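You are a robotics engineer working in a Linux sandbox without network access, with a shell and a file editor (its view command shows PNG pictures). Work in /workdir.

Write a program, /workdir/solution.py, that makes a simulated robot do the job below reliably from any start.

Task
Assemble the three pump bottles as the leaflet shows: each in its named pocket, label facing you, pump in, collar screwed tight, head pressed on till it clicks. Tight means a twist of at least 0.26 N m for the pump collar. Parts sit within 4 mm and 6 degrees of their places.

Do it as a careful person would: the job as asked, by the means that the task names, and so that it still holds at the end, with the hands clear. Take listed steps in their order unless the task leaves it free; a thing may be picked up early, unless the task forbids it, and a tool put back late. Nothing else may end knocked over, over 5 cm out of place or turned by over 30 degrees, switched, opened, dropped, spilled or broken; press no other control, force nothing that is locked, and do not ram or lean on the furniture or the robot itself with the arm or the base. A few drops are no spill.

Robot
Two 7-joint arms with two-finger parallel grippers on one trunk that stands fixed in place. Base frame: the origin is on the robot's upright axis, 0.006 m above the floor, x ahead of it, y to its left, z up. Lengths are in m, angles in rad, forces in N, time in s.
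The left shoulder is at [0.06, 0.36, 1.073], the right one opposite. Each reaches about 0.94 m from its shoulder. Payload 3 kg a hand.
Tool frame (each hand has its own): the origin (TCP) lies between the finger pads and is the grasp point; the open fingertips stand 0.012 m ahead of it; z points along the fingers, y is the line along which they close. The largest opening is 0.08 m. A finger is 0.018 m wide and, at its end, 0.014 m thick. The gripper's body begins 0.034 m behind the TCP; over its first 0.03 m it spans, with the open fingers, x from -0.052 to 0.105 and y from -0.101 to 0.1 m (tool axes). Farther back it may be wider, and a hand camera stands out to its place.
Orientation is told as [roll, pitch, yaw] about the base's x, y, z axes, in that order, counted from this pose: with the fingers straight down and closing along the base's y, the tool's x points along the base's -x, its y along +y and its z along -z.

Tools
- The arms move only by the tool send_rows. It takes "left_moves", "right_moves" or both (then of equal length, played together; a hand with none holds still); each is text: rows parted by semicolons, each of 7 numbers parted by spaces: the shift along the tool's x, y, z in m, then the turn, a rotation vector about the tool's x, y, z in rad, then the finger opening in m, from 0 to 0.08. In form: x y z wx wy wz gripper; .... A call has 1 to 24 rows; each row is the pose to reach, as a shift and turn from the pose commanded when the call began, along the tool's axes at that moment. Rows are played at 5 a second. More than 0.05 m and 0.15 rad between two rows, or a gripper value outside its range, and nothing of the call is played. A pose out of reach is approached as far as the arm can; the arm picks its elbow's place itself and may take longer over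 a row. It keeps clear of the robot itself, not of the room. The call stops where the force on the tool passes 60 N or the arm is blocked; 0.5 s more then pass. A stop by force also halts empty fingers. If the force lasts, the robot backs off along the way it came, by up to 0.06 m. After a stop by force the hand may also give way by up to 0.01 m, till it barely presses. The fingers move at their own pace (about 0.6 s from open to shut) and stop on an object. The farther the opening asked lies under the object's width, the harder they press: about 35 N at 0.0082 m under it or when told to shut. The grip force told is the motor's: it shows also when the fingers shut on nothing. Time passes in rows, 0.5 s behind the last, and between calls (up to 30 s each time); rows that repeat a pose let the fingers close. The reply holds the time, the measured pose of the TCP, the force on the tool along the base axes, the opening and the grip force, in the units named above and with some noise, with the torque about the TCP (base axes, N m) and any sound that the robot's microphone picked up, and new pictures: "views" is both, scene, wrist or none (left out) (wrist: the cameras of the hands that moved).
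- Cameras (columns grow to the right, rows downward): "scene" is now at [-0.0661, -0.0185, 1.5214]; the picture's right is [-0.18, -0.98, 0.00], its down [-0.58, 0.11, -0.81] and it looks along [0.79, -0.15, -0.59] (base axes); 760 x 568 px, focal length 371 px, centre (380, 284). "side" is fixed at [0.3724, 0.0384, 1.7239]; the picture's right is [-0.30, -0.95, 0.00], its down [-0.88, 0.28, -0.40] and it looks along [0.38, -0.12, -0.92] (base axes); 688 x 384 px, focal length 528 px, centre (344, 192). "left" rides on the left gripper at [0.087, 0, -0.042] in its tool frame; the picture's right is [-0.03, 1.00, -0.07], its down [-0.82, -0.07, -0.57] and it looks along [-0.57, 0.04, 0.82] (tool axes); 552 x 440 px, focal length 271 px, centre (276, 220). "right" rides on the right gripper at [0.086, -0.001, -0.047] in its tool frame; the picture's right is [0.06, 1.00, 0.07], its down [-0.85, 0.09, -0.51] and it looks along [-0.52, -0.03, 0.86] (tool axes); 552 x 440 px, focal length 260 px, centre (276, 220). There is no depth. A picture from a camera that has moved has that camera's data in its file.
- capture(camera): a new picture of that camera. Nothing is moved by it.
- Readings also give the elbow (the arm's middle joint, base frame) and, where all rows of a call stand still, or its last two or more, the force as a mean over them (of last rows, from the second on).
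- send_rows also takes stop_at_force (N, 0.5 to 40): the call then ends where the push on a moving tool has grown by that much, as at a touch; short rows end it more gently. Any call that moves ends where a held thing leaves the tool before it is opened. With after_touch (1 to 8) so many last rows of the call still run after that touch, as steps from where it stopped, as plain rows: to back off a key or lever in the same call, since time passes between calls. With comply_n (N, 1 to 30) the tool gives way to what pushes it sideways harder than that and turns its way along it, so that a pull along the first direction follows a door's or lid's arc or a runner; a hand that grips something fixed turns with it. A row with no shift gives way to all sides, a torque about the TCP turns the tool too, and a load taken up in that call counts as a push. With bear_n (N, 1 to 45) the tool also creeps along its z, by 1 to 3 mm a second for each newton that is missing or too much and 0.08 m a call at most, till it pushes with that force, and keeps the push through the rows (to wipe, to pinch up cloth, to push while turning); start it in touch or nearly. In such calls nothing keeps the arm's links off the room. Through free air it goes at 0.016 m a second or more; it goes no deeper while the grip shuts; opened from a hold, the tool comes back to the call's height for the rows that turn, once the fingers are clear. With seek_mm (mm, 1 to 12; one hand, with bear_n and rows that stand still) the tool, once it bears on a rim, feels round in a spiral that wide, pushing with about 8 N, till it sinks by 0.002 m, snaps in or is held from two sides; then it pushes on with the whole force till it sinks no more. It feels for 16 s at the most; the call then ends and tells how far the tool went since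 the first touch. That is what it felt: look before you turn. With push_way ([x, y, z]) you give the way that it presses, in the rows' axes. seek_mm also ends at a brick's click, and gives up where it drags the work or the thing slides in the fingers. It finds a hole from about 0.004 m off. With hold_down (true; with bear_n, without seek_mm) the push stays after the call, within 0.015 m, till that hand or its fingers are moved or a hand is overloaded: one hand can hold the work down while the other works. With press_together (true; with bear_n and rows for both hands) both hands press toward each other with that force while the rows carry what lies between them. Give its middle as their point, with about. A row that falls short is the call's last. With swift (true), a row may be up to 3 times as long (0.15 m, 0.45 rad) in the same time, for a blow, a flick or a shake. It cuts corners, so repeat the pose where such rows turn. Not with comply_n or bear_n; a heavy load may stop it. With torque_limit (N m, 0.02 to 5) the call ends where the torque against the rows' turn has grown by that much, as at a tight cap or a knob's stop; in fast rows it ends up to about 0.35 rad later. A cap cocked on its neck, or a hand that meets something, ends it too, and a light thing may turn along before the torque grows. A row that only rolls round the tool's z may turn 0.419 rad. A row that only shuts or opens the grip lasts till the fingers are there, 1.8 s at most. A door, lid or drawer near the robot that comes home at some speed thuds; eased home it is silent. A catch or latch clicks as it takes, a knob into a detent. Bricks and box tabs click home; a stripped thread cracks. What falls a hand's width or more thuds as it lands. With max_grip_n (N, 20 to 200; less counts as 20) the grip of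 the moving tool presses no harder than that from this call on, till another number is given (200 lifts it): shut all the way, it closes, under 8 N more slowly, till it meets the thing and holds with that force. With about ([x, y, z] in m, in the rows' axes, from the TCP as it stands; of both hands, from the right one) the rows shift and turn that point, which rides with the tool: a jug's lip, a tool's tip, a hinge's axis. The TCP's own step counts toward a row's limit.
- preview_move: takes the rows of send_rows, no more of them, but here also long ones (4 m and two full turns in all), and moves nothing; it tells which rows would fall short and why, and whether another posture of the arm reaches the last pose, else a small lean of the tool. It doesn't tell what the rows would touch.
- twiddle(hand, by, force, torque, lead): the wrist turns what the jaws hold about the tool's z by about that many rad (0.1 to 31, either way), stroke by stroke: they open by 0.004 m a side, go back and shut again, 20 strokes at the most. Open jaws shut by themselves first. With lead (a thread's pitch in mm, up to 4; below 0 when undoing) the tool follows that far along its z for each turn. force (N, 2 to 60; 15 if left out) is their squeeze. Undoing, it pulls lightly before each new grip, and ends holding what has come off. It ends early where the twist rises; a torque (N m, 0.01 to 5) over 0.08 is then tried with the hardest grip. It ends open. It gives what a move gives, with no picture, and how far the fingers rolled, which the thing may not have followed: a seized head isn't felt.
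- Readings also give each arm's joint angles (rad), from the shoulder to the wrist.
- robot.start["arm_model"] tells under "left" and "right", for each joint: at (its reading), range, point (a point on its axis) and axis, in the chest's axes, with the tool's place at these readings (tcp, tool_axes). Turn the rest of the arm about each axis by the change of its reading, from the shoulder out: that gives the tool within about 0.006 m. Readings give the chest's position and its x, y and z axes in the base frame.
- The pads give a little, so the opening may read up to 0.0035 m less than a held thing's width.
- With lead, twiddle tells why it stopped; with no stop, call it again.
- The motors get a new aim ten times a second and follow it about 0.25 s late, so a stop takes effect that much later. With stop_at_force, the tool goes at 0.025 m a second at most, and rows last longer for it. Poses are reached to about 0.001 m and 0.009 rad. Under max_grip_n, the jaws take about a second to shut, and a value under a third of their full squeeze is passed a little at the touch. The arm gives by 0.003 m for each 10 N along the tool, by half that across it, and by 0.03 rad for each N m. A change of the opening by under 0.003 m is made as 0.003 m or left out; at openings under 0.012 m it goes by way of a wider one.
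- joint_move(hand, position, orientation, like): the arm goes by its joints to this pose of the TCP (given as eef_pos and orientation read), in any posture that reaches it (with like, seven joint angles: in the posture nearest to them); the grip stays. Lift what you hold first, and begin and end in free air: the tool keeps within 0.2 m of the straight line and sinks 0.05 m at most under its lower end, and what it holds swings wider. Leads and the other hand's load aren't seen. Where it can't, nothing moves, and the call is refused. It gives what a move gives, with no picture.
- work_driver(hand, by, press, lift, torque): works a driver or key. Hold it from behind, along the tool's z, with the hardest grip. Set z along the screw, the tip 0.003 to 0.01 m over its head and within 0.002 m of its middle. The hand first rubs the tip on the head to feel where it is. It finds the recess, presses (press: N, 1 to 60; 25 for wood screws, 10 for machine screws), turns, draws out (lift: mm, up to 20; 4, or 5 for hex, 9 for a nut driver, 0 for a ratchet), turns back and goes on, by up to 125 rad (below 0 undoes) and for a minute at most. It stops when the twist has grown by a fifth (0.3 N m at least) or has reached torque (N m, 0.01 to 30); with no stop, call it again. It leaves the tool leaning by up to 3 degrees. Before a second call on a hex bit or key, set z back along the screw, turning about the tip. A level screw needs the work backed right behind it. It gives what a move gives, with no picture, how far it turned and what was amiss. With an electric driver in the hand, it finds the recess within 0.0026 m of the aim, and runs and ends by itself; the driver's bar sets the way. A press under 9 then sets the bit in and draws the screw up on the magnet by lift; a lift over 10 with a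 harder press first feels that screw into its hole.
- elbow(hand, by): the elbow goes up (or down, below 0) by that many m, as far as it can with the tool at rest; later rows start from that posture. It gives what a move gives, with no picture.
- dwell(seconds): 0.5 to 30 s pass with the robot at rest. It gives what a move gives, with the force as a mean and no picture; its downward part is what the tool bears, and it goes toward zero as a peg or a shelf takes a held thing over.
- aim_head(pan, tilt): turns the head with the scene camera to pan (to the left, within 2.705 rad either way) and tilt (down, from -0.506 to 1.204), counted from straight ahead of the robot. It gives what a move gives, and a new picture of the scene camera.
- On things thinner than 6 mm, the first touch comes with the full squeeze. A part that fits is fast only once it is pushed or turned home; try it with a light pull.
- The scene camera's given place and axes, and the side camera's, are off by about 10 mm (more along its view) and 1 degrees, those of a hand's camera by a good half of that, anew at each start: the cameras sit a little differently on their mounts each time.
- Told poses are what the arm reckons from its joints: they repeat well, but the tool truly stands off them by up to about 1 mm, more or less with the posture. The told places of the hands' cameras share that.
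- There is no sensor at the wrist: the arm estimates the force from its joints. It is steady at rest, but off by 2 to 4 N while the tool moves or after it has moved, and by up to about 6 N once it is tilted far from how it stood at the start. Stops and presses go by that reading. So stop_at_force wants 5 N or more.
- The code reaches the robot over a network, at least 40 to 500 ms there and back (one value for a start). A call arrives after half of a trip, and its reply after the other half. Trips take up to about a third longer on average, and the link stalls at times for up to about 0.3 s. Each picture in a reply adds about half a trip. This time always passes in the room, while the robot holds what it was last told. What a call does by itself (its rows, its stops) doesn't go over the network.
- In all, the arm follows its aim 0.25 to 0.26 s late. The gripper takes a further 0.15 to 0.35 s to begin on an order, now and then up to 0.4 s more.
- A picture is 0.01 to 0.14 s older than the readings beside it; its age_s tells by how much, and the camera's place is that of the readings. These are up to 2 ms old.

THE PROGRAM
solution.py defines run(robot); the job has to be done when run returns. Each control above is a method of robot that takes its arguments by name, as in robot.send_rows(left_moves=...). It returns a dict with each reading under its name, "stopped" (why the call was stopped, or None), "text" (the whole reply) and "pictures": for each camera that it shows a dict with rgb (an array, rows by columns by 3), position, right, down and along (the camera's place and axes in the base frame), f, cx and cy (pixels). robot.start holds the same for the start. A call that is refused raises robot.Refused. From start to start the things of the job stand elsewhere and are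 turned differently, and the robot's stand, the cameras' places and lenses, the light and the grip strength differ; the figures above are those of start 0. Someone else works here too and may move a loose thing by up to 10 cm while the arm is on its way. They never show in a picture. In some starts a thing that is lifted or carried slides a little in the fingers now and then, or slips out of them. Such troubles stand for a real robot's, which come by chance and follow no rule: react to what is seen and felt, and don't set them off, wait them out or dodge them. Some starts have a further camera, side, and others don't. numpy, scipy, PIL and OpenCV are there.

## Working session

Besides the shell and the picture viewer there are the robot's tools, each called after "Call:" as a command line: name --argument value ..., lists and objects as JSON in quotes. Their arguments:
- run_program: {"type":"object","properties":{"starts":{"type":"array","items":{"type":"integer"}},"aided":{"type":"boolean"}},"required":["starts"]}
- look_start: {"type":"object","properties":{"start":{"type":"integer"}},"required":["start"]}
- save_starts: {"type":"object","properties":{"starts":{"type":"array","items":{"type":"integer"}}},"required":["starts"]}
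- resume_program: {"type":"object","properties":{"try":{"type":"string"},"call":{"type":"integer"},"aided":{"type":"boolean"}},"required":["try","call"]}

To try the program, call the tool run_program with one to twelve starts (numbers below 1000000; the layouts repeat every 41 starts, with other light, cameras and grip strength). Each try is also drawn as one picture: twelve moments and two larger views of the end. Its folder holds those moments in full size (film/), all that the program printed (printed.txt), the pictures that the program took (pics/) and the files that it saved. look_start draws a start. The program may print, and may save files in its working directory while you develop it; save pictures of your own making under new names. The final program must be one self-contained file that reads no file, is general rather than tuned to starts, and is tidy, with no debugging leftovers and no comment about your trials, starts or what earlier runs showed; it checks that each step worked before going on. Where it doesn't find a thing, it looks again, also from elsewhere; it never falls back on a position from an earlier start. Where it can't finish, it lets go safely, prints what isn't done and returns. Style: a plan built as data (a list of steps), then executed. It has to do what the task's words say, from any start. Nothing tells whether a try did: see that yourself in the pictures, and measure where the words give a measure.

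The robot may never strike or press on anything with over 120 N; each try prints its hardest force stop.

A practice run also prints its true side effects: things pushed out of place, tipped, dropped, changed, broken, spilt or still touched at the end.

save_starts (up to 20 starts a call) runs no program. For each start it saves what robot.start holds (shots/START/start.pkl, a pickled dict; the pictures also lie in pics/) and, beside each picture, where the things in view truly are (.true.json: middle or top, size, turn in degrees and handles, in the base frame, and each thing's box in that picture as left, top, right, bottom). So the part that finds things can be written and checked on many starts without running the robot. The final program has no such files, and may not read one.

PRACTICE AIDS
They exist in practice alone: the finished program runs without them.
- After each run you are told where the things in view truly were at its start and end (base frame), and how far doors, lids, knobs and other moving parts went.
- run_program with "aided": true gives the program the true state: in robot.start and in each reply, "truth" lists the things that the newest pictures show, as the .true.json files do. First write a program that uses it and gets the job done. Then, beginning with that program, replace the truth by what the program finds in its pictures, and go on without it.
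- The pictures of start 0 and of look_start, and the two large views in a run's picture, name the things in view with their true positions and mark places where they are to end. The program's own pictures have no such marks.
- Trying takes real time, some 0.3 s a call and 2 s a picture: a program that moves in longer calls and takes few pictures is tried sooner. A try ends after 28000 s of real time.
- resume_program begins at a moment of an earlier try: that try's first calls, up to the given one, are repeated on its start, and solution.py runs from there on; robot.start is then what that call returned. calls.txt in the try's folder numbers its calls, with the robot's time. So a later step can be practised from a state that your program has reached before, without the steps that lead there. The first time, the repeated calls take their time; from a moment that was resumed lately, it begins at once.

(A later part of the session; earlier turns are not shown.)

Call:
run_program --starts '[322,323,324,325,326,327,328,329,330,331,332,333]'

```text
start 322: the program ran to its end; ended at 1016 s after 661 calls; force stops 0; side effects: none; picture: runs/070_start322/film.png
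truly, at the start (base frame, m): stone bottle holder middle [0.734, 0.178, 0.759], turned 169.0 degrees; brown shampoo bottle middle [0.735, 0.398, 0.804], turned -57.0 degrees; pump with dip tube middle [0.762, -0.048, 0.825], turned 149.0 degrees; green conditioner bottle middle [0.62, 0.473, 0.804], turned 74.0 degrees; pump with dip tube middle [0.763, -0.123, 0.825], turned -94.0 degrees; blue body wash bottle middle [0.636, 0.344, 0.804], turned -18.0 degrees; pump with dip tube middle [0.764, -0.198, 0.825], turned 127.0 degrees; pump collar middle [0.698, -0.067, 0.755], turned -115.0 degrees; pump head middle [0.62, -0.026, 0.757], turned -81.0 degrees; pump collar middle [0.679, -0.126, 0.755], turned 137.0 degrees; pump head middle [0.619, -0.112, 0.757], turned 11.0 degrees; pump collar middle [0.679, -0.197, 0.755], turned 177.0 degrees; pump head middle [0.621, -0.178, 0.757], turned 173.0 degrees; pump tray middle [0.699, -0.124, 0.801], turned -89.0 degrees; bottle tray middle [0.675, 0.4, 0.749], turned -98.0 degrees
truly, at the end (base frame, m): stone bottle holder middle [0.576, 0.142, 0.759], turned -98.0 degrees; brown shampoo bottle middle [0.587, 0.225, 0.809], turned -98.0 degrees; pump with dip tube middle [0.565, 0.059, 0.831], turned 155.0 degrees; green conditioner bottle middle [0.575, 0.142, 0.809], turned -97.0 degrees; pump with dip tube middle [0.587, 0.225, 0.831], turned -55.0 degrees; blue body wash bottle middle [0.565, 0.059, 0.809], turned -97.0 degrees; pump with dip tube middle [0.575, 0.142, 0.831], turned 149.0 degrees; pump collar middle [0.565, 0.059, 0.863], turned -171.0 degrees; pump head middle [0.574, 0.227, 0.904], turned -98.0 degrees; pump collar middle [0.575, 0.142, 0.863], turned 79.0 degrees; pump head middle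 [0.563, 0.144, 0.904], turned -97.0 degrees; pump collar middle [0.587, 0.225, 0.863], turned 111.0 degrees; pump head middle [0.553, 0.061, 0.904], turned -97.0 degrees; bottle tray middle [0.675, 0.4, 0.749], turned -98.0 degrees
Trying to put the right head on: the fingers did not close on the third head.
The three bottles are assembled.

start 323: the program ran to its end; ended at 1027 s after 679 calls; force stops 0; side effects: none; picture: runs/070_start323/film.png
truly, at the start (base frame, m): stone bottle holder middle [0.875, 0.085, 0.763], turned 87.0 degrees; brown shampoo bottle middle [0.72, 0.466, 0.806], turned 117.0 degrees; pump with dip tube middle [0.825, -0.154, 0.826], turned -32.0 degrees; green conditioner bottle middle [0.789, 0.342, 0.806], turned 71.0 degrees; pump with dip tube middle [0.804, -0.223, 0.826], turned -151.0 degrees; blue body wash bottle middle [0.656, 0.329, 0.806], turned 81.0 degrees; pump with dip tube middle [0.783, -0.292, 0.826], turned 101.0 degrees; pump collar middle [0.768, -0.126, 0.758], turned 18.0 degrees; pump head middle [0.708, -0.127, 0.761], turned 63.0 degrees; pump collar middle [0.734, -0.186, 0.758], turned 10.0 degrees; pump head middle [0.693, -0.191, 0.761], turned -166.0 degrees; pump collar middle [0.717, -0.293, 0.758], turned 46.0 degrees; pump head middle [0.656, -0.271, 0.761], turned -50.0 degrees; pump tray middle [0.744, -0.205, 0.803], turned -107.0 degrees; bottle tray middle [0.736, 0.388, 0.754], turned -112.0 degrees
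truly, at the end (base frame, m): stone bottle holder middle [0.642, 0.106, 0.763], turned -90.0 degrees; brown shampoo bottle middle [0.642, 0.186, 0.811], turned -91.0 degrees; pump with dip tube middle [0.641, 0.025, 0.832], turned 1.0 degrees; green conditioner bottle middle [0.642, 0.106, 0.811], turned -90.0 degrees; pump with dip tube middle [0.642, 0.185, 0.832], turned -90.0 degrees; blue body wash bottle middle [0.641, 0.025, 0.811], turned -91.0 degrees; pump with dip tube middle [0.642, 0.106, 0.832], turned 143.0 degrees; pump collar middle [0.641, 0.025, 0.863], turned -41.0 degrees; pump head middle [0.629, 0.024, 0.902], turned -89.0 degrees; pump collar middle [0.642, 0.186, 0.863], turned -25.0 degrees; pump head middle [0.63, 0.106, 0.903], turned -92.0 degrees; pump collar middle [0.642, 0.106, 0.863], turned -55.0 degrees; pump head middle [0.63, 0.185, 0.903], turned -90.0 degrees
Trying to lay the middle collar on: the fingers did not close on the second collar.
Trying to lay the middle collar on: no hand can bring the second collar to its place.
The three bottles are assembled.

start 324: the program ran to its end; ended at 836 s after 461 calls; force stops 0; side effects: none; picture: runs/070_start324/film.png
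truly, at the start (base frame, m): stone bottle holder middle [0.749, 0.127, 0.768], turned 175.0 degrees; brown shampoo bottle middle [0.625, 0.381, 0.814], turned 122.0 degrees; pump with dip tube middle [0.775, -0.11, 0.837], turned -129.0 degrees; green conditioner bottle middle [0.697, 0.55, 0.814], turned 34.0 degrees; pump with dip tube middle [0.77, -0.187, 0.837], turned 141.0 degrees; blue body wash bottle middle [0.747, 0.427, 0.814], turned -69.0 degrees; pump with dip tube middle [0.764, -0.265, 0.837], turned 97.0 degrees; pump collar middle [0.696, -0.125, 0.763], turned 22.0 degrees; pump head middle [0.642, -0.084, 0.766], turned 0.0 degrees; pump collar middle [0.69, -0.18, 0.763], turned 97.0 degrees; pump head middle [0.633, -0.168, 0.766], turned -177.0 degrees; pump collar middle [0.682, -0.255, 0.763], turned -78.0 degrees; pump head middle [0.632, -0.282, 0.766], turned 62.0 degrees; pump tray middle [0.702, -0.182, 0.812], turned -94.0 degrees; bottle tray middle [0.691, 0.458, 0.757], turned -114.0 degrees
truly, at the end (base frame, m): stone bottle holder middle [0.584, 0.123, 0.768], turned -83.0 degrees; brown shampoo bottle middle [0.573, 0.21, 0.82], turned -84.0 degrees; pump with dip tube middle [0.594, 0.037, 0.843], turned -112.0 degrees; green conditioner bottle middle [0.584, 0.123, 0.82], turned -83.0 degrees; pump with dip tube middle [0.573, 0.21, 0.843], turned -159.0 degrees; blue body wash bottle middle [0.594, 0.037, 0.82], turned -83.0 degrees; pump with dip tube middle [0.583, 0.123, 0.843], turned 133.0 degrees; pump collar middle [0.594, 0.037, 0.877], turned 168.0 degrees; pump head middle [0.56, 0.209, 0.92], turned -83.0 degrees; pump collar middle [0.584, 0.123, 0.877], turned -149.0 degrees; pump head middle [0.57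, 0.121, 0.92], turned -83.0 degrees; pump collar middle [0.573, 0.21, 0.877], turned 64.0 degrees; pump head middle [0.581, 0.035, 0.92], turned -82.0 degrees; bottle tray middle [0.691, 0.458, 0.757], turned -114.0 degrees
The three bottles are assembled.

start 325: the program ran to its end; ended at 939 s after 727 calls; force stops 0; side effects: none; picture: runs/070_start325/film.png
truly, at the start (base frame, m): stone bottle holder middle [0.794, 0.123, 0.749], turned -28.0 degrees; brown shampoo bottle middle [0.662, 0.327, 0.791], turned -29.0 degrees; pump with dip tube middle [0.789, -0.132, 0.81], turned -163.0 degrees; green conditioner bottle middle [0.722, 0.416, 0.791], turned -104.0 degrees; pump with dip tube middle [0.792, -0.202, 0.81], turned -81.0 degrees; blue body wash bottle middle [0.601, 0.459, 0.791], turned -114.0 degrees; pump with dip tube middle [0.795, -0.271, 0.81], turned -173.0 degrees; pump collar middle [0.714, -0.125, 0.745], turned 54.0 degrees; pump head middle [0.657, -0.124, 0.747], turned 55.0 degrees; pump collar middle [0.745, -0.192, 0.745], turned -144.0 degrees; pump head middle [0.682, -0.187, 0.747], turned 114.0 degrees; pump collar middle [0.71, -0.261, 0.745], turned 62.0 degrees; pump head middle [0.655, -0.272, 0.747], turned 13.0 degrees; bottle tray middle [0.678, 0.396, 0.741], turned -77.0 degrees; pump tray middle [0.732, -0.205, 0.788], turned -87.0 degrees
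truly, at the end (base frame, m): stone bottle holder middle [0.616, 0.091, 0.749], turned -95.0 degrees; brown shampoo bottle middle [0.623, 0.169, 0.795], turned -95.0 degrees; pump with dip tube middle [0.61, 0.014, 0.815], turned -153.0 degrees; green conditioner bottle middle [0.616, 0.091, 0.795], turned -95.0 degrees; pump with dip tube middle [0.623, 0.169, 0.815], turned 50.0 degrees; blue body wash bottle middle [0.61, 0.014, 0.795], turned -95.0 degrees; pump with dip tube middle [0.615, 0.091, 0.815], turned -126.0 degrees; pump collar middle [0.616, 0.091, 0.845], turned 16.0 degrees; pump head middle [0.599, 0.015, 0.884], turned -94.0 degrees; pump collar middle [0.61, 0.014, 0.845], turned 108.0 degrees; pump head middle [0.611, 0.17, 0.884], turned -95.0 degrees; pump collar middle [0.623, 0.169, 0.845], turned -13.0 degrees; pump head middle [0.604, 0.091, 0.884], turned -94.0 degrees; bottle tray middle [0.678, 0.396, 0.741], turned -77.0 degrees
The three bottles are assembled.

start 326: the program ran to its end; ended at 987 s after 489 calls; force stops 0; side effects: none; picture: runs/070_start326/film.png
truly, at the start (base frame, m): stone bottle holder middle [0.822, 0.139, 0.756], turned -4.0 degrees; brown shampoo bottle middle [0.835, 0.334, 0.803], turned -108.0 degrees; pump with dip tube middle [0.777, -0.127, 0.826], turned 118.0 degrees; green conditioner bottle middle [0.736, 0.28, 0.803], turned -63.0 degrees; pump with dip tube middle [0.792, -0.206, 0.826], turned 169.0 degrees; blue body wash bottle middle [0.746, 0.433, 0.803], turned -103.0 degrees; pump with dip tube middle [0.806, -0.284, 0.826], turned -158.0 degrees; pump collar middle [0.69, -0.124, 0.751], turned -81.0 degrees; pump head middle [0.626, -0.134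, 0.754], turned -160.0 degrees; pump collar middle [0.72, -0.231, 0.751], turned 136.0 degrees; pump head middle [0.64, -0.249, 0.754], turned -132.0 degrees; pump collar middle [0.736, -0.313, 0.751], turned 103.0 degrees; pump head middle [0.647, -0.33, 0.754], turned -20.0 degrees; pump tray middle [0.724, -0.218, 0.801], turned -80.0 degrees
truly, at the end (base frame, m): stone bottle holder middle [0.644, 0.077, 0.756], turned -99.0 degrees; brown shampoo bottle middle [0.658, 0.165, 0.809], turned -100.0 degrees; pump with dip tube middle [0.631, -0.011, 0.832], turned 152.0 degrees; green conditioner bottle middle [0.644, 0.078, 0.809], turned -99.0 degrees; pump with dip tube middle [0.658, 0.165, 0.832], turned -157.0 degrees; blue body wash bottle middle [0.63, -0.011, 0.809], turned -98.0 degrees; pump with dip tube middle [0.644, 0.077, 0.832], turned -116.0 degrees; pump collar middle [0.63, -0.011, 0.867], turned 39.0 degrees; pump head middle [0.631, 0.08, 0.911], turned -100.0 degrees; pump collar middle [0.658, 0.165, 0.867], turned -141.0 degrees; pump head middle [0.645, 0.167, 0.911], turned -100.0 degrees; pump collar middle [0.644, 0.078, 0.867], turned 148.0 degrees; pump head middle [0.617, -0.009, 0.911], turned -99.0 degrees
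The three bottles are assembled.

start 327: the program ran to its end; ended at 785 s after 465 calls; force stops 0; side effects: none; picture: runs/070_start327/film.png
truly, at the start (base frame, m): stone bottle holder middle [0.673, 0.154, 0.767], turned 11.0 degrees; brown shampoo bottle middle [0.717, 0.475, 0.811], turned -48.0 degrees; pump with dip tube middle [0.766, -0.005, 0.831], turned -177.0 degrees; green conditioner bottle middle [0.6, 0.634, 0.811], turned 0.0 degrees; pump with dip tube middle [0.762, -0.078, 0.831], turned 122.0 degrees; blue body wash bottle middle [0.694, 0.614, 0.811], turned 84.0 degrees; pump with dip tube middle [0.759, -0.151, 0.831], turned -49.0 degrees; pump collar middle [0.687, -0.003, 0.762], turned 23.0 degrees; pump head middle [0.624, -0.001, 0.765], turned -54.0 degrees; pump collar middle [0.706, -0.059, 0.762], turned -125.0 degrees; pump head middle [0.62, -0.073, 0.765], turned -172.0 degrees; pump collar middle [0.68, -0.128, 0.762], turned 151.0 degrees; pump head middle [0.623, -0.153, 0.765], turned -173.0 degrees; pump tray middle [0.699, -0.075, 0.808], turned -93.0 degrees; bottle tray middle [0.686, 0.582, 0.758], turned -48.0 degrees
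truly, at the end (base frame, m): stone bottle holder middle [0.593, 0.224, 0.767], turned -87.0 degrees; brown shampoo bottle middle [0.589, 0.306, 0.816], turned -87.0 degrees; pump with dip tube middle [0.589, 0.307, 0.837], turned -154.0 degrees; green conditioner bottle middle [0.592, 0.224, 0.816], turned -87.0 degrees; pump with dip tube middle [0.592, 0.224, 0.837], turned 171.0 degrees; blue body wash bottle middle [0.597, 0.142, 0.816], turned -87.0 degrees; pump with dip tube middle [0.598, 0.142, 0.837], turned -32.0 degrees; pump collar middle [0.589, 0.306, 0.869], turned 152.0 degrees; pump head middle [0.577, 0.306, 0.909], turned -88.0 degrees; pump collar middle [0.597, 0.142, 0.869], turned 31.0 degrees; pump head middle [0.585, 0.141, 0.909], turned -88.0 degrees; pump collar middle [0.592, 0.224, 0.869], turned -42.0 degrees; pump head middle [0.58, 0.223, 0.909], turned -87.0 degrees
The three bottles are assembled.

start 328: the program ran to its end; ended at 1234 s after 664 calls; force stops 0; side effects: none; picture: runs/070_start328/film.png
truly, at the start (base frame, m): stone bottle holder middle [0.785, -0.058, 0.75], turned -173.0 degrees; brown shampoo bottle middle [0.772, 0.28, 0.792], turned -132.0 degrees; pump with dip tube middle [0.699, -0.242, 0.812], turned -168.0 degrees; green conditioner bottle middle [0.723, 0.168, 0.792], turned 88.0 degrees; pump with dip tube middle [0.701, -0.312, 0.812], turned 41.0 degrees; blue body wash bottle middle [0.689, 0.291, 0.792], turned 114.0 degrees; pump with dip tube middle [0.703, -0.381, 0.812], turned -120.0 degrees; pump collar middle [0.636, -0.215, 0.746], turned -24.0 degrees; pump head middle [0.559, -0.249, 0.748], turned -59.0 degrees; pump collar middle [0.63,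 -0.301, 0.746], turned -149.0 degrees; pump head middle [0.563, -0.309, 0.748], turned -138.0 degrees; pump collar middle [0.639, -0.406, 0.746], turned -142.0 degrees; pump head middle [0.573, -0.377, 0.748], turned -50.0 degrees; pump tray middle [0.641, -0.314, 0.789], turned -88.0 degrees; bottle tray middle [0.741, 0.248, 0.742], turned -73.0 degrees
truly, at the end (base frame, m): stone bottle holder middle [0.604, -0.032, 0.75], turned -90.0 degrees; brown shampoo bottle middle [0.603, 0.046, 0.797], turned -90.0 degrees; pump with dip tube middle [0.604, -0.11, 0.817], turned -161.0 degrees; green conditioner bottle middle [0.604, -0.032, 0.797], turned -90.0 degrees; pump with dip tube middle [0.603, 0.046, 0.817], turned 64.0 degrees; blue body wash bottle middle [0.604, -0.109, 0.797], turned -91.0 degrees; pump with dip tube middle [0.604, -0.033, 0.817], turned -93.0 degrees; pump collar middle [0.604, -0.109, 0.847], turned -77.0 degrees; pump head middle [0.591, 0.046, 0.886], turned -90.0 degrees; pump collar middle [0.603, 0.046, 0.847], turned 126.0 degrees; pump head middle [0.592, -0.11, 0.886], turned -91.0 degrees; pump collar middle [0.604, -0.032, 0.847], turned 96.0 degrees; pump head middle [0.592, -0.033, 0.886], turned -91.0 degrees; pump tray middle [0.641, -0.314, 0.789], turned -88.0 degrees
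The three bottles are assembled.

start 329: the program ran to its end; ended at 798 s after 460 calls; force stops 0; side effects: none; picture: runs/070_start329/film.png
truly, at the start (base frame, m): stone bottle holder middle [0.823, 0.039, 0.75], turned -158.0 degrees; brown shampoo bottle middle [0.75, 0.302, 0.793], turned 54.0 degrees; pump with dip tube middle [0.781, -0.196, 0.813], turned -52.0 degrees; green conditioner bottle middle [0.73, 0.439, 0.793], turned -168.0 degrees; pump with dip tube middle [0.785, -0.267, 0.813], turned -177.0 degrees; blue body wash bottle middle [0.832, 0.433, 0.793], turned 129.0 degrees; pump with dip tube middle [0.789, -0.338, 0.813], turned -153.0 degrees; pump collar middle [0.729, -0.21, 0.746], turned 161.0 degrees; pump head middle [0.629, -0.204, 0.748], turned -89.0 degrees; pump collar middle [0.705, -0.267, 0.746], turned 128.0 degrees; pump head middle [0.643, -0.29, 0.748], turned -10.0 degrees; pump collar middle [0.719, -0.335, 0.746], turned -145.0 degrees; pump head middle [0.67, -0.359, 0.748], turned -72.0 degrees; pump tray middle [0.724, -0.271, 0.79], turned -87.0 degrees
truly, at the end (base frame, m): stone bottle holder middle [0.657, 0.037, 0.75], turned -93.0 degrees; brown shampoo bottle middle [0.661, 0.116, 0.797], turned -93.0 degrees; pump with dip tube middle [0.656, 0.037, 0.818], turned -33.0 degrees; green conditioner bottle middle [0.656, 0.036, 0.797], turned -93.0 degrees; pump with dip tube middle [0.661, 0.115, 0.818], turned -134.0 degrees; blue body wash bottle middle [0.652, -0.043, 0.797], turned -93.0 degrees; pump with dip tube middle [0.652, -0.043, 0.818], turned -125.0 degrees; pump collar middle [0.652, -0.043, 0.849], turned -96.0 degrees; pump head middle [0.649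, 0.116, 0.888], turned -93.0 degrees; pump collar middle [0.661, 0.116, 0.849], turned -113.0 degrees; pump head middle [0.654, -0.274, 0.747], turned -39.0 degrees; pump collar middle [0.656, 0.036, 0.849], turned -25.0 degrees; pump head middle [0.646, -0.315, 0.748], turned 146.0 degrees
Trying to put the middle head on: the first head slipped out of the fingers.
Trying to put the middle head on: the fingers did not close on the first head.
Trying to put the middle head on: the fingers met something on their way to the second head.
Trying to put the middle head on: the fingers did not close on the first head.
Trying to put the middle head on: the fingers did not close on the first head.
Not done: put the middle head on; press the middle head home; point the middle spout to the front; put the right head on; press the right head home; point the right spout to the front; check the finished set.

start 330: the program ran to its end; ended at 960 s after 565 calls; force stops 0; side effects: none; picture: runs/070_start330/film.png
truly, at the start (base frame, m): stone bottle holder middle [0.818, -0.008, 0.758], turned -174.0 degrees; brown shampoo bottle middle [0.76, 0.258, 0.8], turned -177.0 degrees; pump with dip tube middle [0.809, -0.289, 0.82], turned 147.0 degrees; green conditioner bottle middle [0.655, 0.345, 0.8], turned -47.0 degrees; pump with dip tube middle [0.795, -0.358, 0.82], turned 86.0 degrees; blue body wash bottle middle [0.688, 0.205, 0.8], turned 150.0 degrees; pump with dip tube middle [0.78, -0.427, 0.82], turned -166.0 degrees; pump collar middle [0.754, -0.295, 0.753], turned 161.0 degrees; pump head middle [0.683, -0.235, 0.756], turned 162.0 degrees; pump collar middle [0.727, -0.365, 0.753], turned -99.0 degrees; pump head middle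 [0.664, -0.345, 0.756], turned 13.0 degrees; pump collar middle [0.701, -0.432, 0.753], turned -144.0 degrees; pump head middle [0.665, -0.408, 0.756], turned -25.0 degrees; bottle tray middle [0.728, 0.273, 0.749], turned -85.0 degrees; pump tray middle [0.735, -0.345, 0.797], turned -102.0 degrees
truly, at the end (base frame, m): stone bottle holder middle [0.654, -0.033, 0.758], turned -93.0 degrees; brown shampoo bottle middle [0.658, 0.046, 0.805], turned -94.0 degrees; pump with dip tube middle [0.65, -0.113, 0.825], turned 175.0 degrees; green conditioner bottle middle [0.653, -0.034, 0.805], turned -93.0 degrees; pump with dip tube middle [0.658, 0.046, 0.825], turned 119.0 degrees; blue body wash bottle middle [0.65, -0.113, 0.805], turned -93.0 degrees; pump with dip tube middle [0.653, -0.034, 0.825], turned -135.0 degrees; pump collar middle [0.653, -0.034, 0.856], turned -174.0 degrees; pump head middle [0.638, -0.112, 0.895], turned -94.0 degrees; pump collar middle [0.658, 0.046, 0.856], turned -48.0 degrees; pump head middle [0.641, -0.034, 0.895], turned -91.0 degrees; pump collar middle [0.65, -0.113, 0.856], turned -122.0 degrees; pump head middle [0.646, 0.046, 0.895], turned -92.0 degrees
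Trying to screw the left collar tight: the holder turns along.
Trying to put the right head on: the second head does not sit in its place.
The three bottles are assembled.

start 331: the program ran to its end; ended at 854 s after 577 calls; force stops 1, the hardest at 60 N; side effects: none; picture: runs/070_start331/film.png
truly, at the start (base frame, m): stone bottle holder middle [0.783, 0.039, 0.75], turned 75.0 degrees; brown shampoo bottle middle [0.736, 0.389, 0.793], turned 131.0 degrees; pump with dip tube middle [0.761, -0.199, 0.813], turned -4.0 degrees; green conditioner bottle middle [0.843, 0.331, 0.793], turned -47.0 degrees; pump with dip tube middle [0.743, -0.269, 0.813], turned -164.0 degrees; blue body wash bottle middle [0.767, 0.247, 0.793], turned -5.0 degrees; pump with dip tube middle [0.725, -0.338, 0.813], turned -14.0 degrees; pump collar middle [0.694, -0.166, 0.746], turned -159.0 degrees; pump head middle [0.634, -0.192, 0.748], turned -180.0 degrees; pump collar middle [0.687, -0.234, 0.746], turned 79.0 degrees; pump head middle [0.601, -0.218, 0.748], turned -146.0 degrees; pump collar middle [0.671, -0.31, 0.746], turned -85.0 degrees; pump head middle [0.601, -0.281, 0.748], turned 50.0 degrees; pump tray middle [0.683, -0.253, 0.79], turned -105.0 degrees; bottle tray middle [0.785, 0.344, 0.741], turned -86.0 degrees
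truly, at the end (base frame, m): stone bottle holder middle [0.641, 0.061, 0.75], turned -94.0 degrees; brown shampoo bottle middle [0.647, 0.141, 0.798], turned -94.0 degrees; pump with dip tube middle [0.642, 0.062, 0.819], turned 26.0 degrees; green conditioner bottle middle [0.642, 0.062, 0.798], turned -94.0 degrees; pump with dip tube middle [0.647, 0.142, 0.819], turned -108.0 degrees; blue body wash bottle middle [0.636, -0.018, 0.798], turned -95.0 degrees; pump with dip tube middle [0.636, -0.019, 0.819], turned 5.0 degrees; pump collar middle [0.636, -0.018, 0.85], turned -137.0 degrees; pump head middle [0.63, 0.063, 0.889], turned -93.0 degrees; pump collar middle [0.647, 0.141, 0.85], turned 90.0 degrees; pump head middle [0.624, -0.017, 0.889], turned -98.0 degrees; pump collar middle [0.642, 0.062, 0.85], turned -73.0 degrees; pump head middle [0.635, 0.142, 0.889], turned -94.0 degrees
The three bottles are assembled.

start 332: the program ran to its end; ended at 861 s after 595 calls; force stops 0; side effects: none; picture: runs/070_start332/film.png
truly, at the start (base frame, m): stone bottle holder middle [0.78, 0.173, 0.751], turned -169.0 degrees; brown shampoo bottle middle [0.619, 0.542, 0.799], turned 75.0 degrees; pump with dip tube middle [0.776, -0.056, 0.821], turned 109.0 degrees; green conditioner bottle middle [0.734, 0.501, 0.799], turned -21.0 degrees; pump with dip tube middle [0.787, -0.134, 0.821], turned -16.0 degrees; blue body wash bottle middle [0.695, 0.368, 0.799], turned 26.0 degrees; pump with dip tube middle [0.798, -0.212, 0.821], turned -103.0 degrees; pump collar middle [0.7, -0.09, 0.747], turned 81.0 degrees; pump head middle [0.627, -0.053, 0.749], turned -154.0 degrees; pump collar middle [0.726, -0.161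, 0.747], turned -9.0 degrees; pump head middle [0.627, -0.155, 0.749], turned -131.0 degrees; pump collar middle [0.748, -0.206, 0.747], turned 39.0 degrees; pump head middle [0.662, -0.208, 0.749], turned -41.0 degrees; pump tray middle [0.719, -0.143, 0.795], turned -82.0 degrees; bottle tray middle [0.696, 0.471, 0.741], turned -72.0 degrees
truly, at the end (base frame, m): stone bottle holder middle [0.601, 0.145, 0.751], turned -86.0 degrees; brown shampoo bottle middle [0.595, 0.234, 0.804], turned -85.0 degrees; pump with dip tube middle [0.608, 0.057, 0.827], turned 120.0 degrees; green conditioner bottle middle [0.601, 0.146, 0.804], turned -86.0 degrees; pump with dip tube middle [0.595, 0.234, 0.827], turned 15.0 degrees; blue body wash bottle middle [0.608, 0.057, 0.804], turned -86.0 degrees; pump with dip tube middle [0.601, 0.145, 0.827], turned -78.0 degrees; pump collar middle [0.595, 0.234, 0.861], turned -23.0 degrees; pump head middle [0.581, 0.233, 0.905], turned -85.0 degrees; pump collar middle [0.601, 0.146, 0.861], turned -17.0 degrees; pump head middle [0.588, 0.145, 0.905], turned -87.0 degrees; pump collar middle [0.608, 0.057, 0.861], turned -7.0 degrees; pump head middle [0.594, 0.056, 0.905], turned -86.0 degrees
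The three bottles are assembled.

start 333: the program ran to its end; ended at 778 s after 460 calls; force stops 0; side effects: none; picture: runs/070_start333/film.png
truly, at the start (base frame, m): stone bottle holder middle [0.833, 0.012, 0.764], turned -32.0 degrees; brown shampoo bottle middle [0.722, 0.217, 0.81], turned -116.0 degrees; pump with dip tube middle [0.822, -0.228, 0.832], turned 63.0 degrees; green conditioner bottle middle [0.716, 0.35, 0.81], turned 0.0 degrees; pump with dip tube middle [0.817, -0.305, 0.832], turned -28.0 degrees; blue body wash bottle middle [0.832, 0.263, 0.81], turned -91.0 degrees; pump with dip tube middle [0.813, -0.382, 0.832], turned 91.0 degrees; pump collar middle [0.75, -0.203, 0.759], turned 132.0 degrees; pump head middle [0.699, -0.206, 0.762], turned -6.0 degrees; pump collar middle [0.766, -0.295, 0.759], turned -118.0 degrees; pump head middle [0.668, -0.277, 0.762], turned 52.0 degrees; pump collar middle [0.761, -0.377, 0.759], turned 41.0 degrees; pump head middle [0.682, -0.351, 0.762], turned 38.0 degrees; bottle tray middle [0.768, 0.268, 0.754], turned -91.0 degrees; pump tray middle [0.751, -0.301, 0.807], turned -93.0 degrees
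truly, at the end (base frame, m): stone bottle holder middle [0.695, -0.006, 0.764], turned -94.0 degrees; brown shampoo bottle middle [0.702, 0.08, 0.815], turned -95.0 degrees; pump with dip tube middle [0.688, -0.092, 0.838], turned 73.0 degrees; green conditioner bottle middle [0.695, -0.006, 0.815], turned -94.0 degrees; pump with dip tube middle [0.695, -0.006, 0.838], turned -14.0 degrees; blue body wash bottle middle [0.688, -0.092, 0.815], turned -94.0 degrees; pump with dip tube middle [0.702, 0.08, 0.838], turned 134.0 degrees; pump collar middle [0.688, -0.092, 0.871], turned -140.0 degrees; pump head middle [0.682, -0.005, 0.914], turned -96.0 degrees; pump collar middle [0.695, -0.006, 0.871], turned -8.0 degrees; pump head middle [0.675, -0.091, 0.914], turned -95.0 degrees; pump collar middle [0.702, 0.08, 0.871], turned 144.0 degrees; pump head middle [0.688, 0.081, 0.914], turned -95.0 degrees
The three bottles are assembled.
```

View /workdir/runs/070_start329/film.png

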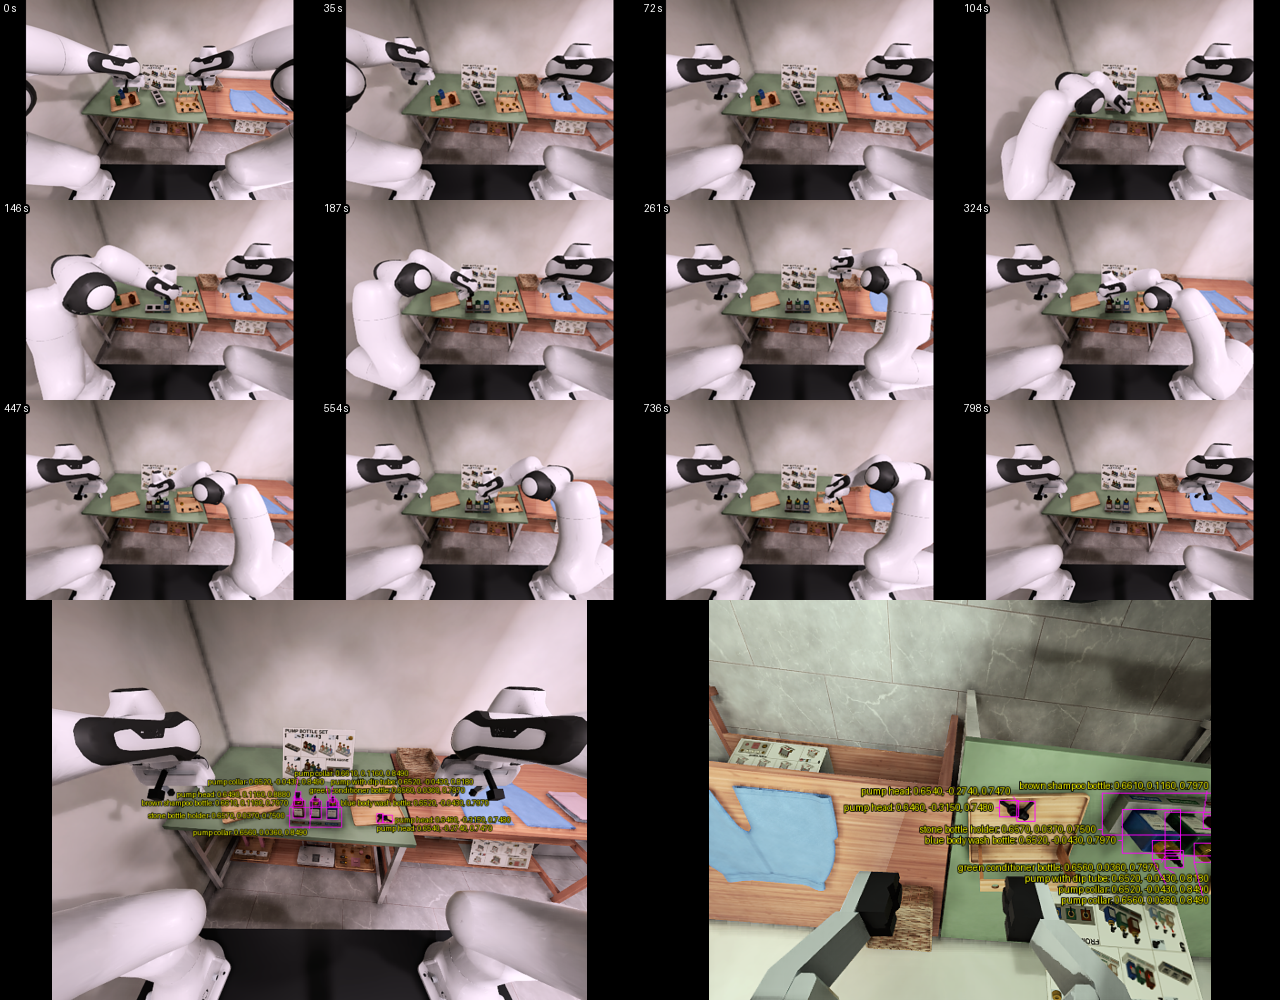

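```bash
cd /workdir && cp solution.py dev/final_070.py && cat src/60_hands.py && ls runs/070_start329/pics | tail -40
```

```text
# ---------------------------------------------------------------- looking, taking and putting

@contextlib.contextmanager
def trying(transfer, part):
    """Note a grip that ends in a trouble, so that another is preferred the next time."""
    try:
        yield
    except Trouble:
        part.failed_grips += (transfer.tool,)
        raise


def take_anew(arm, why):
    """The trouble that sends a held part back to where it came from, for a fresh grip."""
    arm.transfer.seat = arm.transfer.origin
    return Trouble(f"the {arm.held.name} {why} and is taken anew")


class Hands:
    """The two arms at the bench. One works at a time, while the other waits aside or steadies the work."""

    def __init__(self, robot):
        self.arms = self.left, self.right = Arm(robot, "left"), Arm(robot, "right")
        self.bench = Bench()
        self.glances = itertools.cycle((0, 0.4, -0.4))

    def park(self, *arms):
        for arm in arms:
            if not arm.is_at(arm.home):
                arm.move(*route(self.bench, arm, arm.gate))
                arm.fold()

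    def travel(self, arm, goal):
        self.park(*(other for other in self.arms if other is not arm and not other.steadying))
        arm.move(*route(self.bench, arm, goal))
        arm.keep_elbow_up()

    def look(self, target, azimuths, distance=0.28, pitch=0.6, arms=None):
        """Pictures of a point from those of these directions that a hand can get to."""
        views = []
        for azimuth in azimuths:
            options = []
            for arm in arms or [arm for arm in self.arms if arm.held] or self.arms:
                if not arm.held:
                    arm.opening = WIDE_OPEN
                nearest = itertools.islice(vantages(self.bench, arm, target, distance, azimuth, pitch), 3)
                options += [(cost + apart(tool, arm.pose) + apart(tool, arm.home), arm, tool) for cost, tool in nearest]
            if options:
                _, arm, tool = min(options, key=lambda option: option[0])
                self.travel(arm, tool)
                views.append(arm.picture())
        return views

    def find_front(self, thing, views):
        """Turn a bottle's or the holder's frame to its label or its name plates, with more looks if need be."""
        bench, looked_at = self.bench, set()
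        while True:
            if thing is bench.holder:
                evidence, bench.order = bench.read_plates(views)
            else:
                evidence = bench.read_label(thing, views) + thing.blank_sides
            azimuths = wrap(yaw_of(thing.pose) + np.pi / 2 + thing.shape.period * np.arange(len(evidence)))
            doubtful = set(np.flatnonzero(evidence > -0.5))
            if evidence.max() > 1 or len(doubtful) == 1 or doubtful <= looked_at:
                break
            side = min(doubtful - looked_at, key=lambda side: abs(azimuths[side]) - evidence[side])
            looked_at.add(side)
            views = views + self.look(thing.at + 0.03 * Z, [0.75 * azimuths[side]], pitch=0.8)
        thing.pose = thing.pose @ pose(turn=evidence.argmax() * thing.shape.period * Z)
        thing.blank_sides = np.roll(np.clip(evidence, -0.4, 0), -evidence.argmax())

    def find(self, thing):
        """Look for a thing that is not where it was, from several sides."""
        bench = self.bench
        thing.lost, thing.blank_sides = True, 0.0
        middle = upright(*thing.at[:2], bench.table)
        views = self.look(middle[:3, 3], np.add((0.6, -0.6), next(self.glances)), 0.36, 0.45)
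        if not bench.spot_anywhere(thing, views, middle, 0.18):
            raise Trouble(f"the {thing.name} is not to be found")
        if thing.kind in ("holder", "bottle") and not bench.load(thing) and not thing.lying:
            self.find_front(thing, views)

    def approach(self, part, seat, arms):
        """Bring an open hand over a part, and see that the part is still there and the way to it clear."""
        bench = self.bench
        for least in (CLEARLY_SEEN if part.shape is HOLDER else SEEN, SEEN, SEEN, SEEN):
            if part.lost:
                self.find(part.rests_on if part.shape is PUMP and part.rests_on is bench.tray else part)
            transfer = plan_transfer(bench, arms, part, seat)
            if transfer is None:
                raise OutOfReach(f"no hand can bring the {part.name} to its place")
            arm, planned = transfer.arm, part.pose
            arm.opening = transfer.opening
            with trying(transfer, part):
                self.travel(arm, transfer.path[-1])
            view = arm.picture()
            if part.rests_on is bench.tray:
                bench.refresh_tray(view)
            part.lost = not bench.spot(part, [view], least=least)
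            gaps = bench.clearance(part.pose @ inverse(planned) @ transfer.path, arm.opening, (part,))
            if not part.lost and apart(part.pose, planned) < 0.005 and gaps.min() >= 0:
                return transfer
        raise Trouble(f"the {part.name} does not stay in its place")

    def take(self, part, seat, arms=None):
        """Pick a part up in a way that suits its seat."""
        transfer = self.approach(part, seat, arms or self.arms)
        arm, grip = transfer.arm, part.pose @ transfer.tool
        with trying(transfer, part):
            arm.move(shifted(grip, HOVER * transfer.way), step=0.025)
            arm.reach(grip, part.name)
            arm.grip(transfer.width, part.name)
        arm.held, arm.held_pose, arm.transfer, part.rests_on = part, inverse(arm.pose) @ part.pose, transfer, None
        arm.move(shifted(grip, (handling_of(part).lift or HOVER) * transfer.way), step=0.012)
        return arm

    def deliver(self):
        """Put what is held where it was meant to go."""
        for arm in self.arms:
            if arm.held:
                self.put(arm, arm.transfer.seat)

    def present(self, arm, seat):
        """Bring the held part over its seat, and line the two up by the camera."""
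        bench, entry = self.bench, handling_of(arm.held).entry * Z
        for _ in range(4):
            self.travel(arm, shifted(seat.pose, entry) @ inverse(arm.held_pose))
            if not seat.support:
                return
            view = arm.picture()
            bench.spot_in_hand(arm, view)
            if not all(bench.spot(each, [view]) for each in dict.fromkeys((bench.holder, seat.support))):
                self.find(bench.holder)
            goal = shifted(seat.pose, entry) @ inverse(arm.held_pose)
            if arm.is_at(goal, 0.005):
                arm.settle(goal)
                return
        raise Trouble(f"the {arm.held.name} does not line up with its place")

    def put(self, arm, seat):
        """Lower the held part onto its seat by touch, and let go."""
        part, highest = arm.held, seat.pose[2, 3] + handling_of(arm.held).proud
        self.present(arm, seat)
        goal = seat.pose @ inverse(arm.held_pose)
        if part.shape is HEAD and seat.support:
            self.push_onto_stem(arm, goal, seat.support)
        else:
            self.lower(arm, shifted(goal, -0.004 * Z), highest)
        self.let_go(arm, part, seat)

    @staticmethod
    def lower(arm, goal, highest):
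        """Lower the held part till it is home; if it lands too high, feel round, then try a little to each side."""
        part = arm.held
        if arm.feel(goal, force=7) and part.at[2] > highest:
            arm.seek()
        if part.at[2] > highest and part.kind == "bottle" and arm.transfer.seat.support:
            raise take_anew(arm, "does not go into its pocket")
        for way in yaw_of(goal) + np.pi * np.array([0, 1, 0.5, -0.5]):
            if part.at[2] > highest:
                beside = shifted(goal, 0.003 * level(way))
                arm.hop(beside, arm.pose[2, 3] + 0.005)
                arm.feel(beside, force=7)
        if part.at[2] > highest:
            raise Trouble(f"the {part.name} does not go home")

    def push_onto_stem(self, arm, goal, bottle):
        """Touch the stem with the rim of the held head, then around its middle, and shove where it sinks in.

        A stiff head hardly sinks at a light touch, so a slight dip is tried with a firmer one.
        """
        def touch(ahead, aside, height):
            tool = shifted(goal, 0.0013 * (ahead * np.cross(Z, goal[:3, 1]) + aside * goal[:3, 1]))
            arm.hop(tool, height)
            if not arm.feel(shifted(tool, -0.007 * Z), force=6, step=0.002):
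                raise take_anew(arm, "does not meet the stem")
            return arm.pose[2, 3]

        def soundings():
            for spot in grid:
                yield spot, 0.0009
            deepest = grid[np.argmax(np.exp(-cdist(grid, grid) ** 2) @ (depths - np.median(depths)))]
            yield from [(deepest, 0.0005)] * 3

        grid = sorted(itertools.product(range(-3, 4), ROW), key=lambda spot: np.hypot(spot[0] - 0.1, 1.6 * spot[1]))
        rim, depths = touch(0, 3.5, goal[2, 3] + 0.015), []
        for aim, enough in soundings():
            if 0.00025 < rim - touch(*aim, rim + 0.003) < 0.0009:
                arm.feel(shifted(arm.pose, -0.025 * Z), force=float(arm.reading("finger_force")) / 3, step=0.002)
            depths.append(rim - arm.pose[2, 3])
            if depths[-1] < enough:
                continue
            if arm.clicked or arm.shove(0.002) or (arm.pose[2, 3] > rim - 0.003 and arm.shove(0.003)):
                return
            if self.pulls_along(arm, bottle, rim + 0.006 - arm.pose[2, 3]):
                return
            rim, before = touch(0, 3.5, rim + 0.005), rim
            if abs(before - rim) > 0.0015:
                break
        raise take_anew(arm, "does not go onto the stem")

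    def pulls_along(self, arm, bottle, lift):
        """Try a held head with a light pull: if the bottle's collar comes along, set it down again."""
        bench, low = self.bench, arm.pose
        collar = next(part for part in bench.load(bottle) if part.shape is COLLAR)
        bench.spot(bench.holder, [arm.picture()])
        arm.move(shifted(low, lift * Z), step=0.004)
        seen = bench.spot_on_axis(collar, shifted(collar.pose, 0.004 * Z), [arm.picture()])
        fast = seen.at[2] > collar.at[2] + 0.0035
        if fast:
            arm.feel(low)
        return fast

    def let_go(self, arm, part, seat):
        """Open the hand, and see from a little higher that the part stays on its seat and not on a pad."""
        grip, part.rests_on, part.lost = arm.pose, seat.support, True
        arm.release()
        for wipe in (0, 0.008, -0.008):
            if wipe:
                arm.feel(grip)
                arm.feel(grip @ pose(wipe * X))
            arm.move(shifted(grip, 0.018 * Z), step=0.01)
            if self.sits(part, seat, [arm.picture()]):
                arm.move(within_reach(arm, shifted(grip, HOVER * Z)), step=0.02)
                return
        raise Trouble(f"the {part.name} does not sit in its place")

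    def sits(self, part, seat, views):
        """Whether the pictures show a part on its seat."""
        bench, part.pose = self.bench, seat.pose
        if seat.support:
            bench.holder.lost = not bench.spot(bench.holder, views)
            seen = bench.spot_on_axis(part, seat.pose, views)
            part.lost = seen.agreement < SEEN or norm(seen.at - part.at) > handling_of(part).proud
            part.pose = part.pose if part.lost else upright(*part.at, yaw_of(seen.pose))
        else:
            part.lost = not bench.spot(part, views)
        return not part.lost

    def back_off(self):
        """After a trouble, lift the working hand clear."""
        for arm in self.arms:
            with contextlib.suppress(Trouble):
                if not arm.is_at(arm.home):
                    if not arm.held and arm.opening == 0:
                        arm.release()
                    if arm.pose[2, 3] < self.bench.table + 0.28:
                        arm.feel(shifted(arm.pose, HOVER * way_out(self.bench, arm)), force=30)

    def catch_up(self):
        """Find the holder if it may have moved, and put down what is still held."""
        holder = self.bench.holder
        if holder and (holder.lost or self.bench.load(holder) and any(arm.wary for arm in self.arms)):
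            self.find(holder)
        self.deliver()

    def withdraw(self):
        """Set down what is still held where it came from, and take the hands away."""
        for arm in sorted(self.arms, key=lambda arm: not arm.held):
            with contextlib.suppress(Trouble):
                if arm.held:
                    self.put(arm, arm.transfer.origin)
            with contextlib.suppress(Trouble):
                if arm.held:
                    arm.feel(shifted(arm.pose, -0.3 * Z))
                    arm.release()
            self.back_off()
            with contextlib.suppress(Trouble):
                self.park(arm)
413_right.json
413_right.png
417_right.json
417_right.png
420_right.json
420_right.png
425_right.json
425_right.png
429_right.json
429_right.png
435_right.json
435_right.png
445_right.json
445_right.png
452_right.json
452_right.png
454_right.json
454_right.png
463_right.json
463_right.png
465_right.json
465_right.png
468_right.json
468_right.png
475_right.json
475_right.png
477_right.json
477_right.png
479_right.json
479_right.png
482_right.json
482_right.png
484_right.json
484_right.png
486_right.json
486_right.png
493_right.json
493_right.png
500_right.json
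500_right.png
```

```bash
cd /workdir && cat dev/pf.py; sed -n '425,510p' runs/070_start329/calls.txt | cut -c1-170; cd dev && python pf.py runs/070_start329:429,505
```

```text
"""pf.py [crop] run:num,num -> view/a.png from picture file numbers (rotated 180)"""
import sys,glob,os,cv2,numpy as np
from lib import grid
args=sys.argv[1:]; crop=None
if ':' not in args[0]: crop=[float(x) for x in args.pop(0).split(',')]
ims=[]
for a in args:
    name,ns=a.split(':'); d=glob.glob(f'/workdir/runs/{name}')[0] if 'start' in name else sorted(glob.glob(f'/workdir/runs/*_start{name}'))[-1]
    files=sorted((f for f in glob.glob(d+'/pics/*.png') if '/000_' not in f),key=lambda f:int(os.path.basename(f).split('_')[0]))
    lo,hi=map(int,ns.split(','))
    for f in files[lo:hi or None]:
        im=cv2.imread(f)[::-1,::-1]
        if crop: x0,y0,x1,y1=map(int,crop[:4]); im=cv2.resize(im[y0:y1,x0:x1],None,fx=crop[4],fy=crop[4],interpolation=cv2.INTER_CUBIC)
        im=np.uint8(255*(im/255)**.65); cv2.putText(im,f'{name}:{os.path.basename(f)} [{files.index(f)-len(files)}]',(4,14),0,.5,(0,255,255),1); ims.append(im)
grid(ims,min(len(ims),int(1400/ims[0].shape[1])))
425 695.8 s send_rows
426 699.0 s send_rows
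427 699.1 s capture
428 701.2 s send_rows
429 701.3 s capture
430 703.9 s send_rows
431 704.0 s capture
432 736.5 s send_rows
433 736.6 s capture
434 740.3 s send_rows
435 740.4 s capture
436 744.5 s send_rows
437 744.7 s capture
438 745.9 s send_rows
439 749.5 s send_rows
440 750.9 s send_rows
441 752.2 s send_rows
442 755.6 s send_rows
443 760.2 s send_rows
444 760.3 s capture
445 761.7 s send_rows
446 765.1 s send_rows
447 766.3 s send_rows
448 767.3 s send_rows
449 770.7 s send_rows
450 774.9 s send_rows
451 775.0 s capture
452 776.3 s send_rows
453 779.7 s send_rows
454 780.9 s send_rows
455 782.1 s send_rows
456 785.7 s send_rows
457 789.1 s send_rows
458 792.7 s send_rows
459 795.3 s send_rows
460 797.5 s joint_moveTraceback (most recent call last):
  File "/workdir/dev/pf.py", line 8, in <module>
    name,ns=a.split(':'); d=glob.glob(f'/workdir/runs/{name}')[0] if 'start' in name else sorted(glob.glob(f'/workdir/runs/*_start{name}'))[-1]
                            ~~~~~~~~~~~~~~~~~~~~~~~~~~~~~~~~~~^^^
IndexError: list index out of range
```

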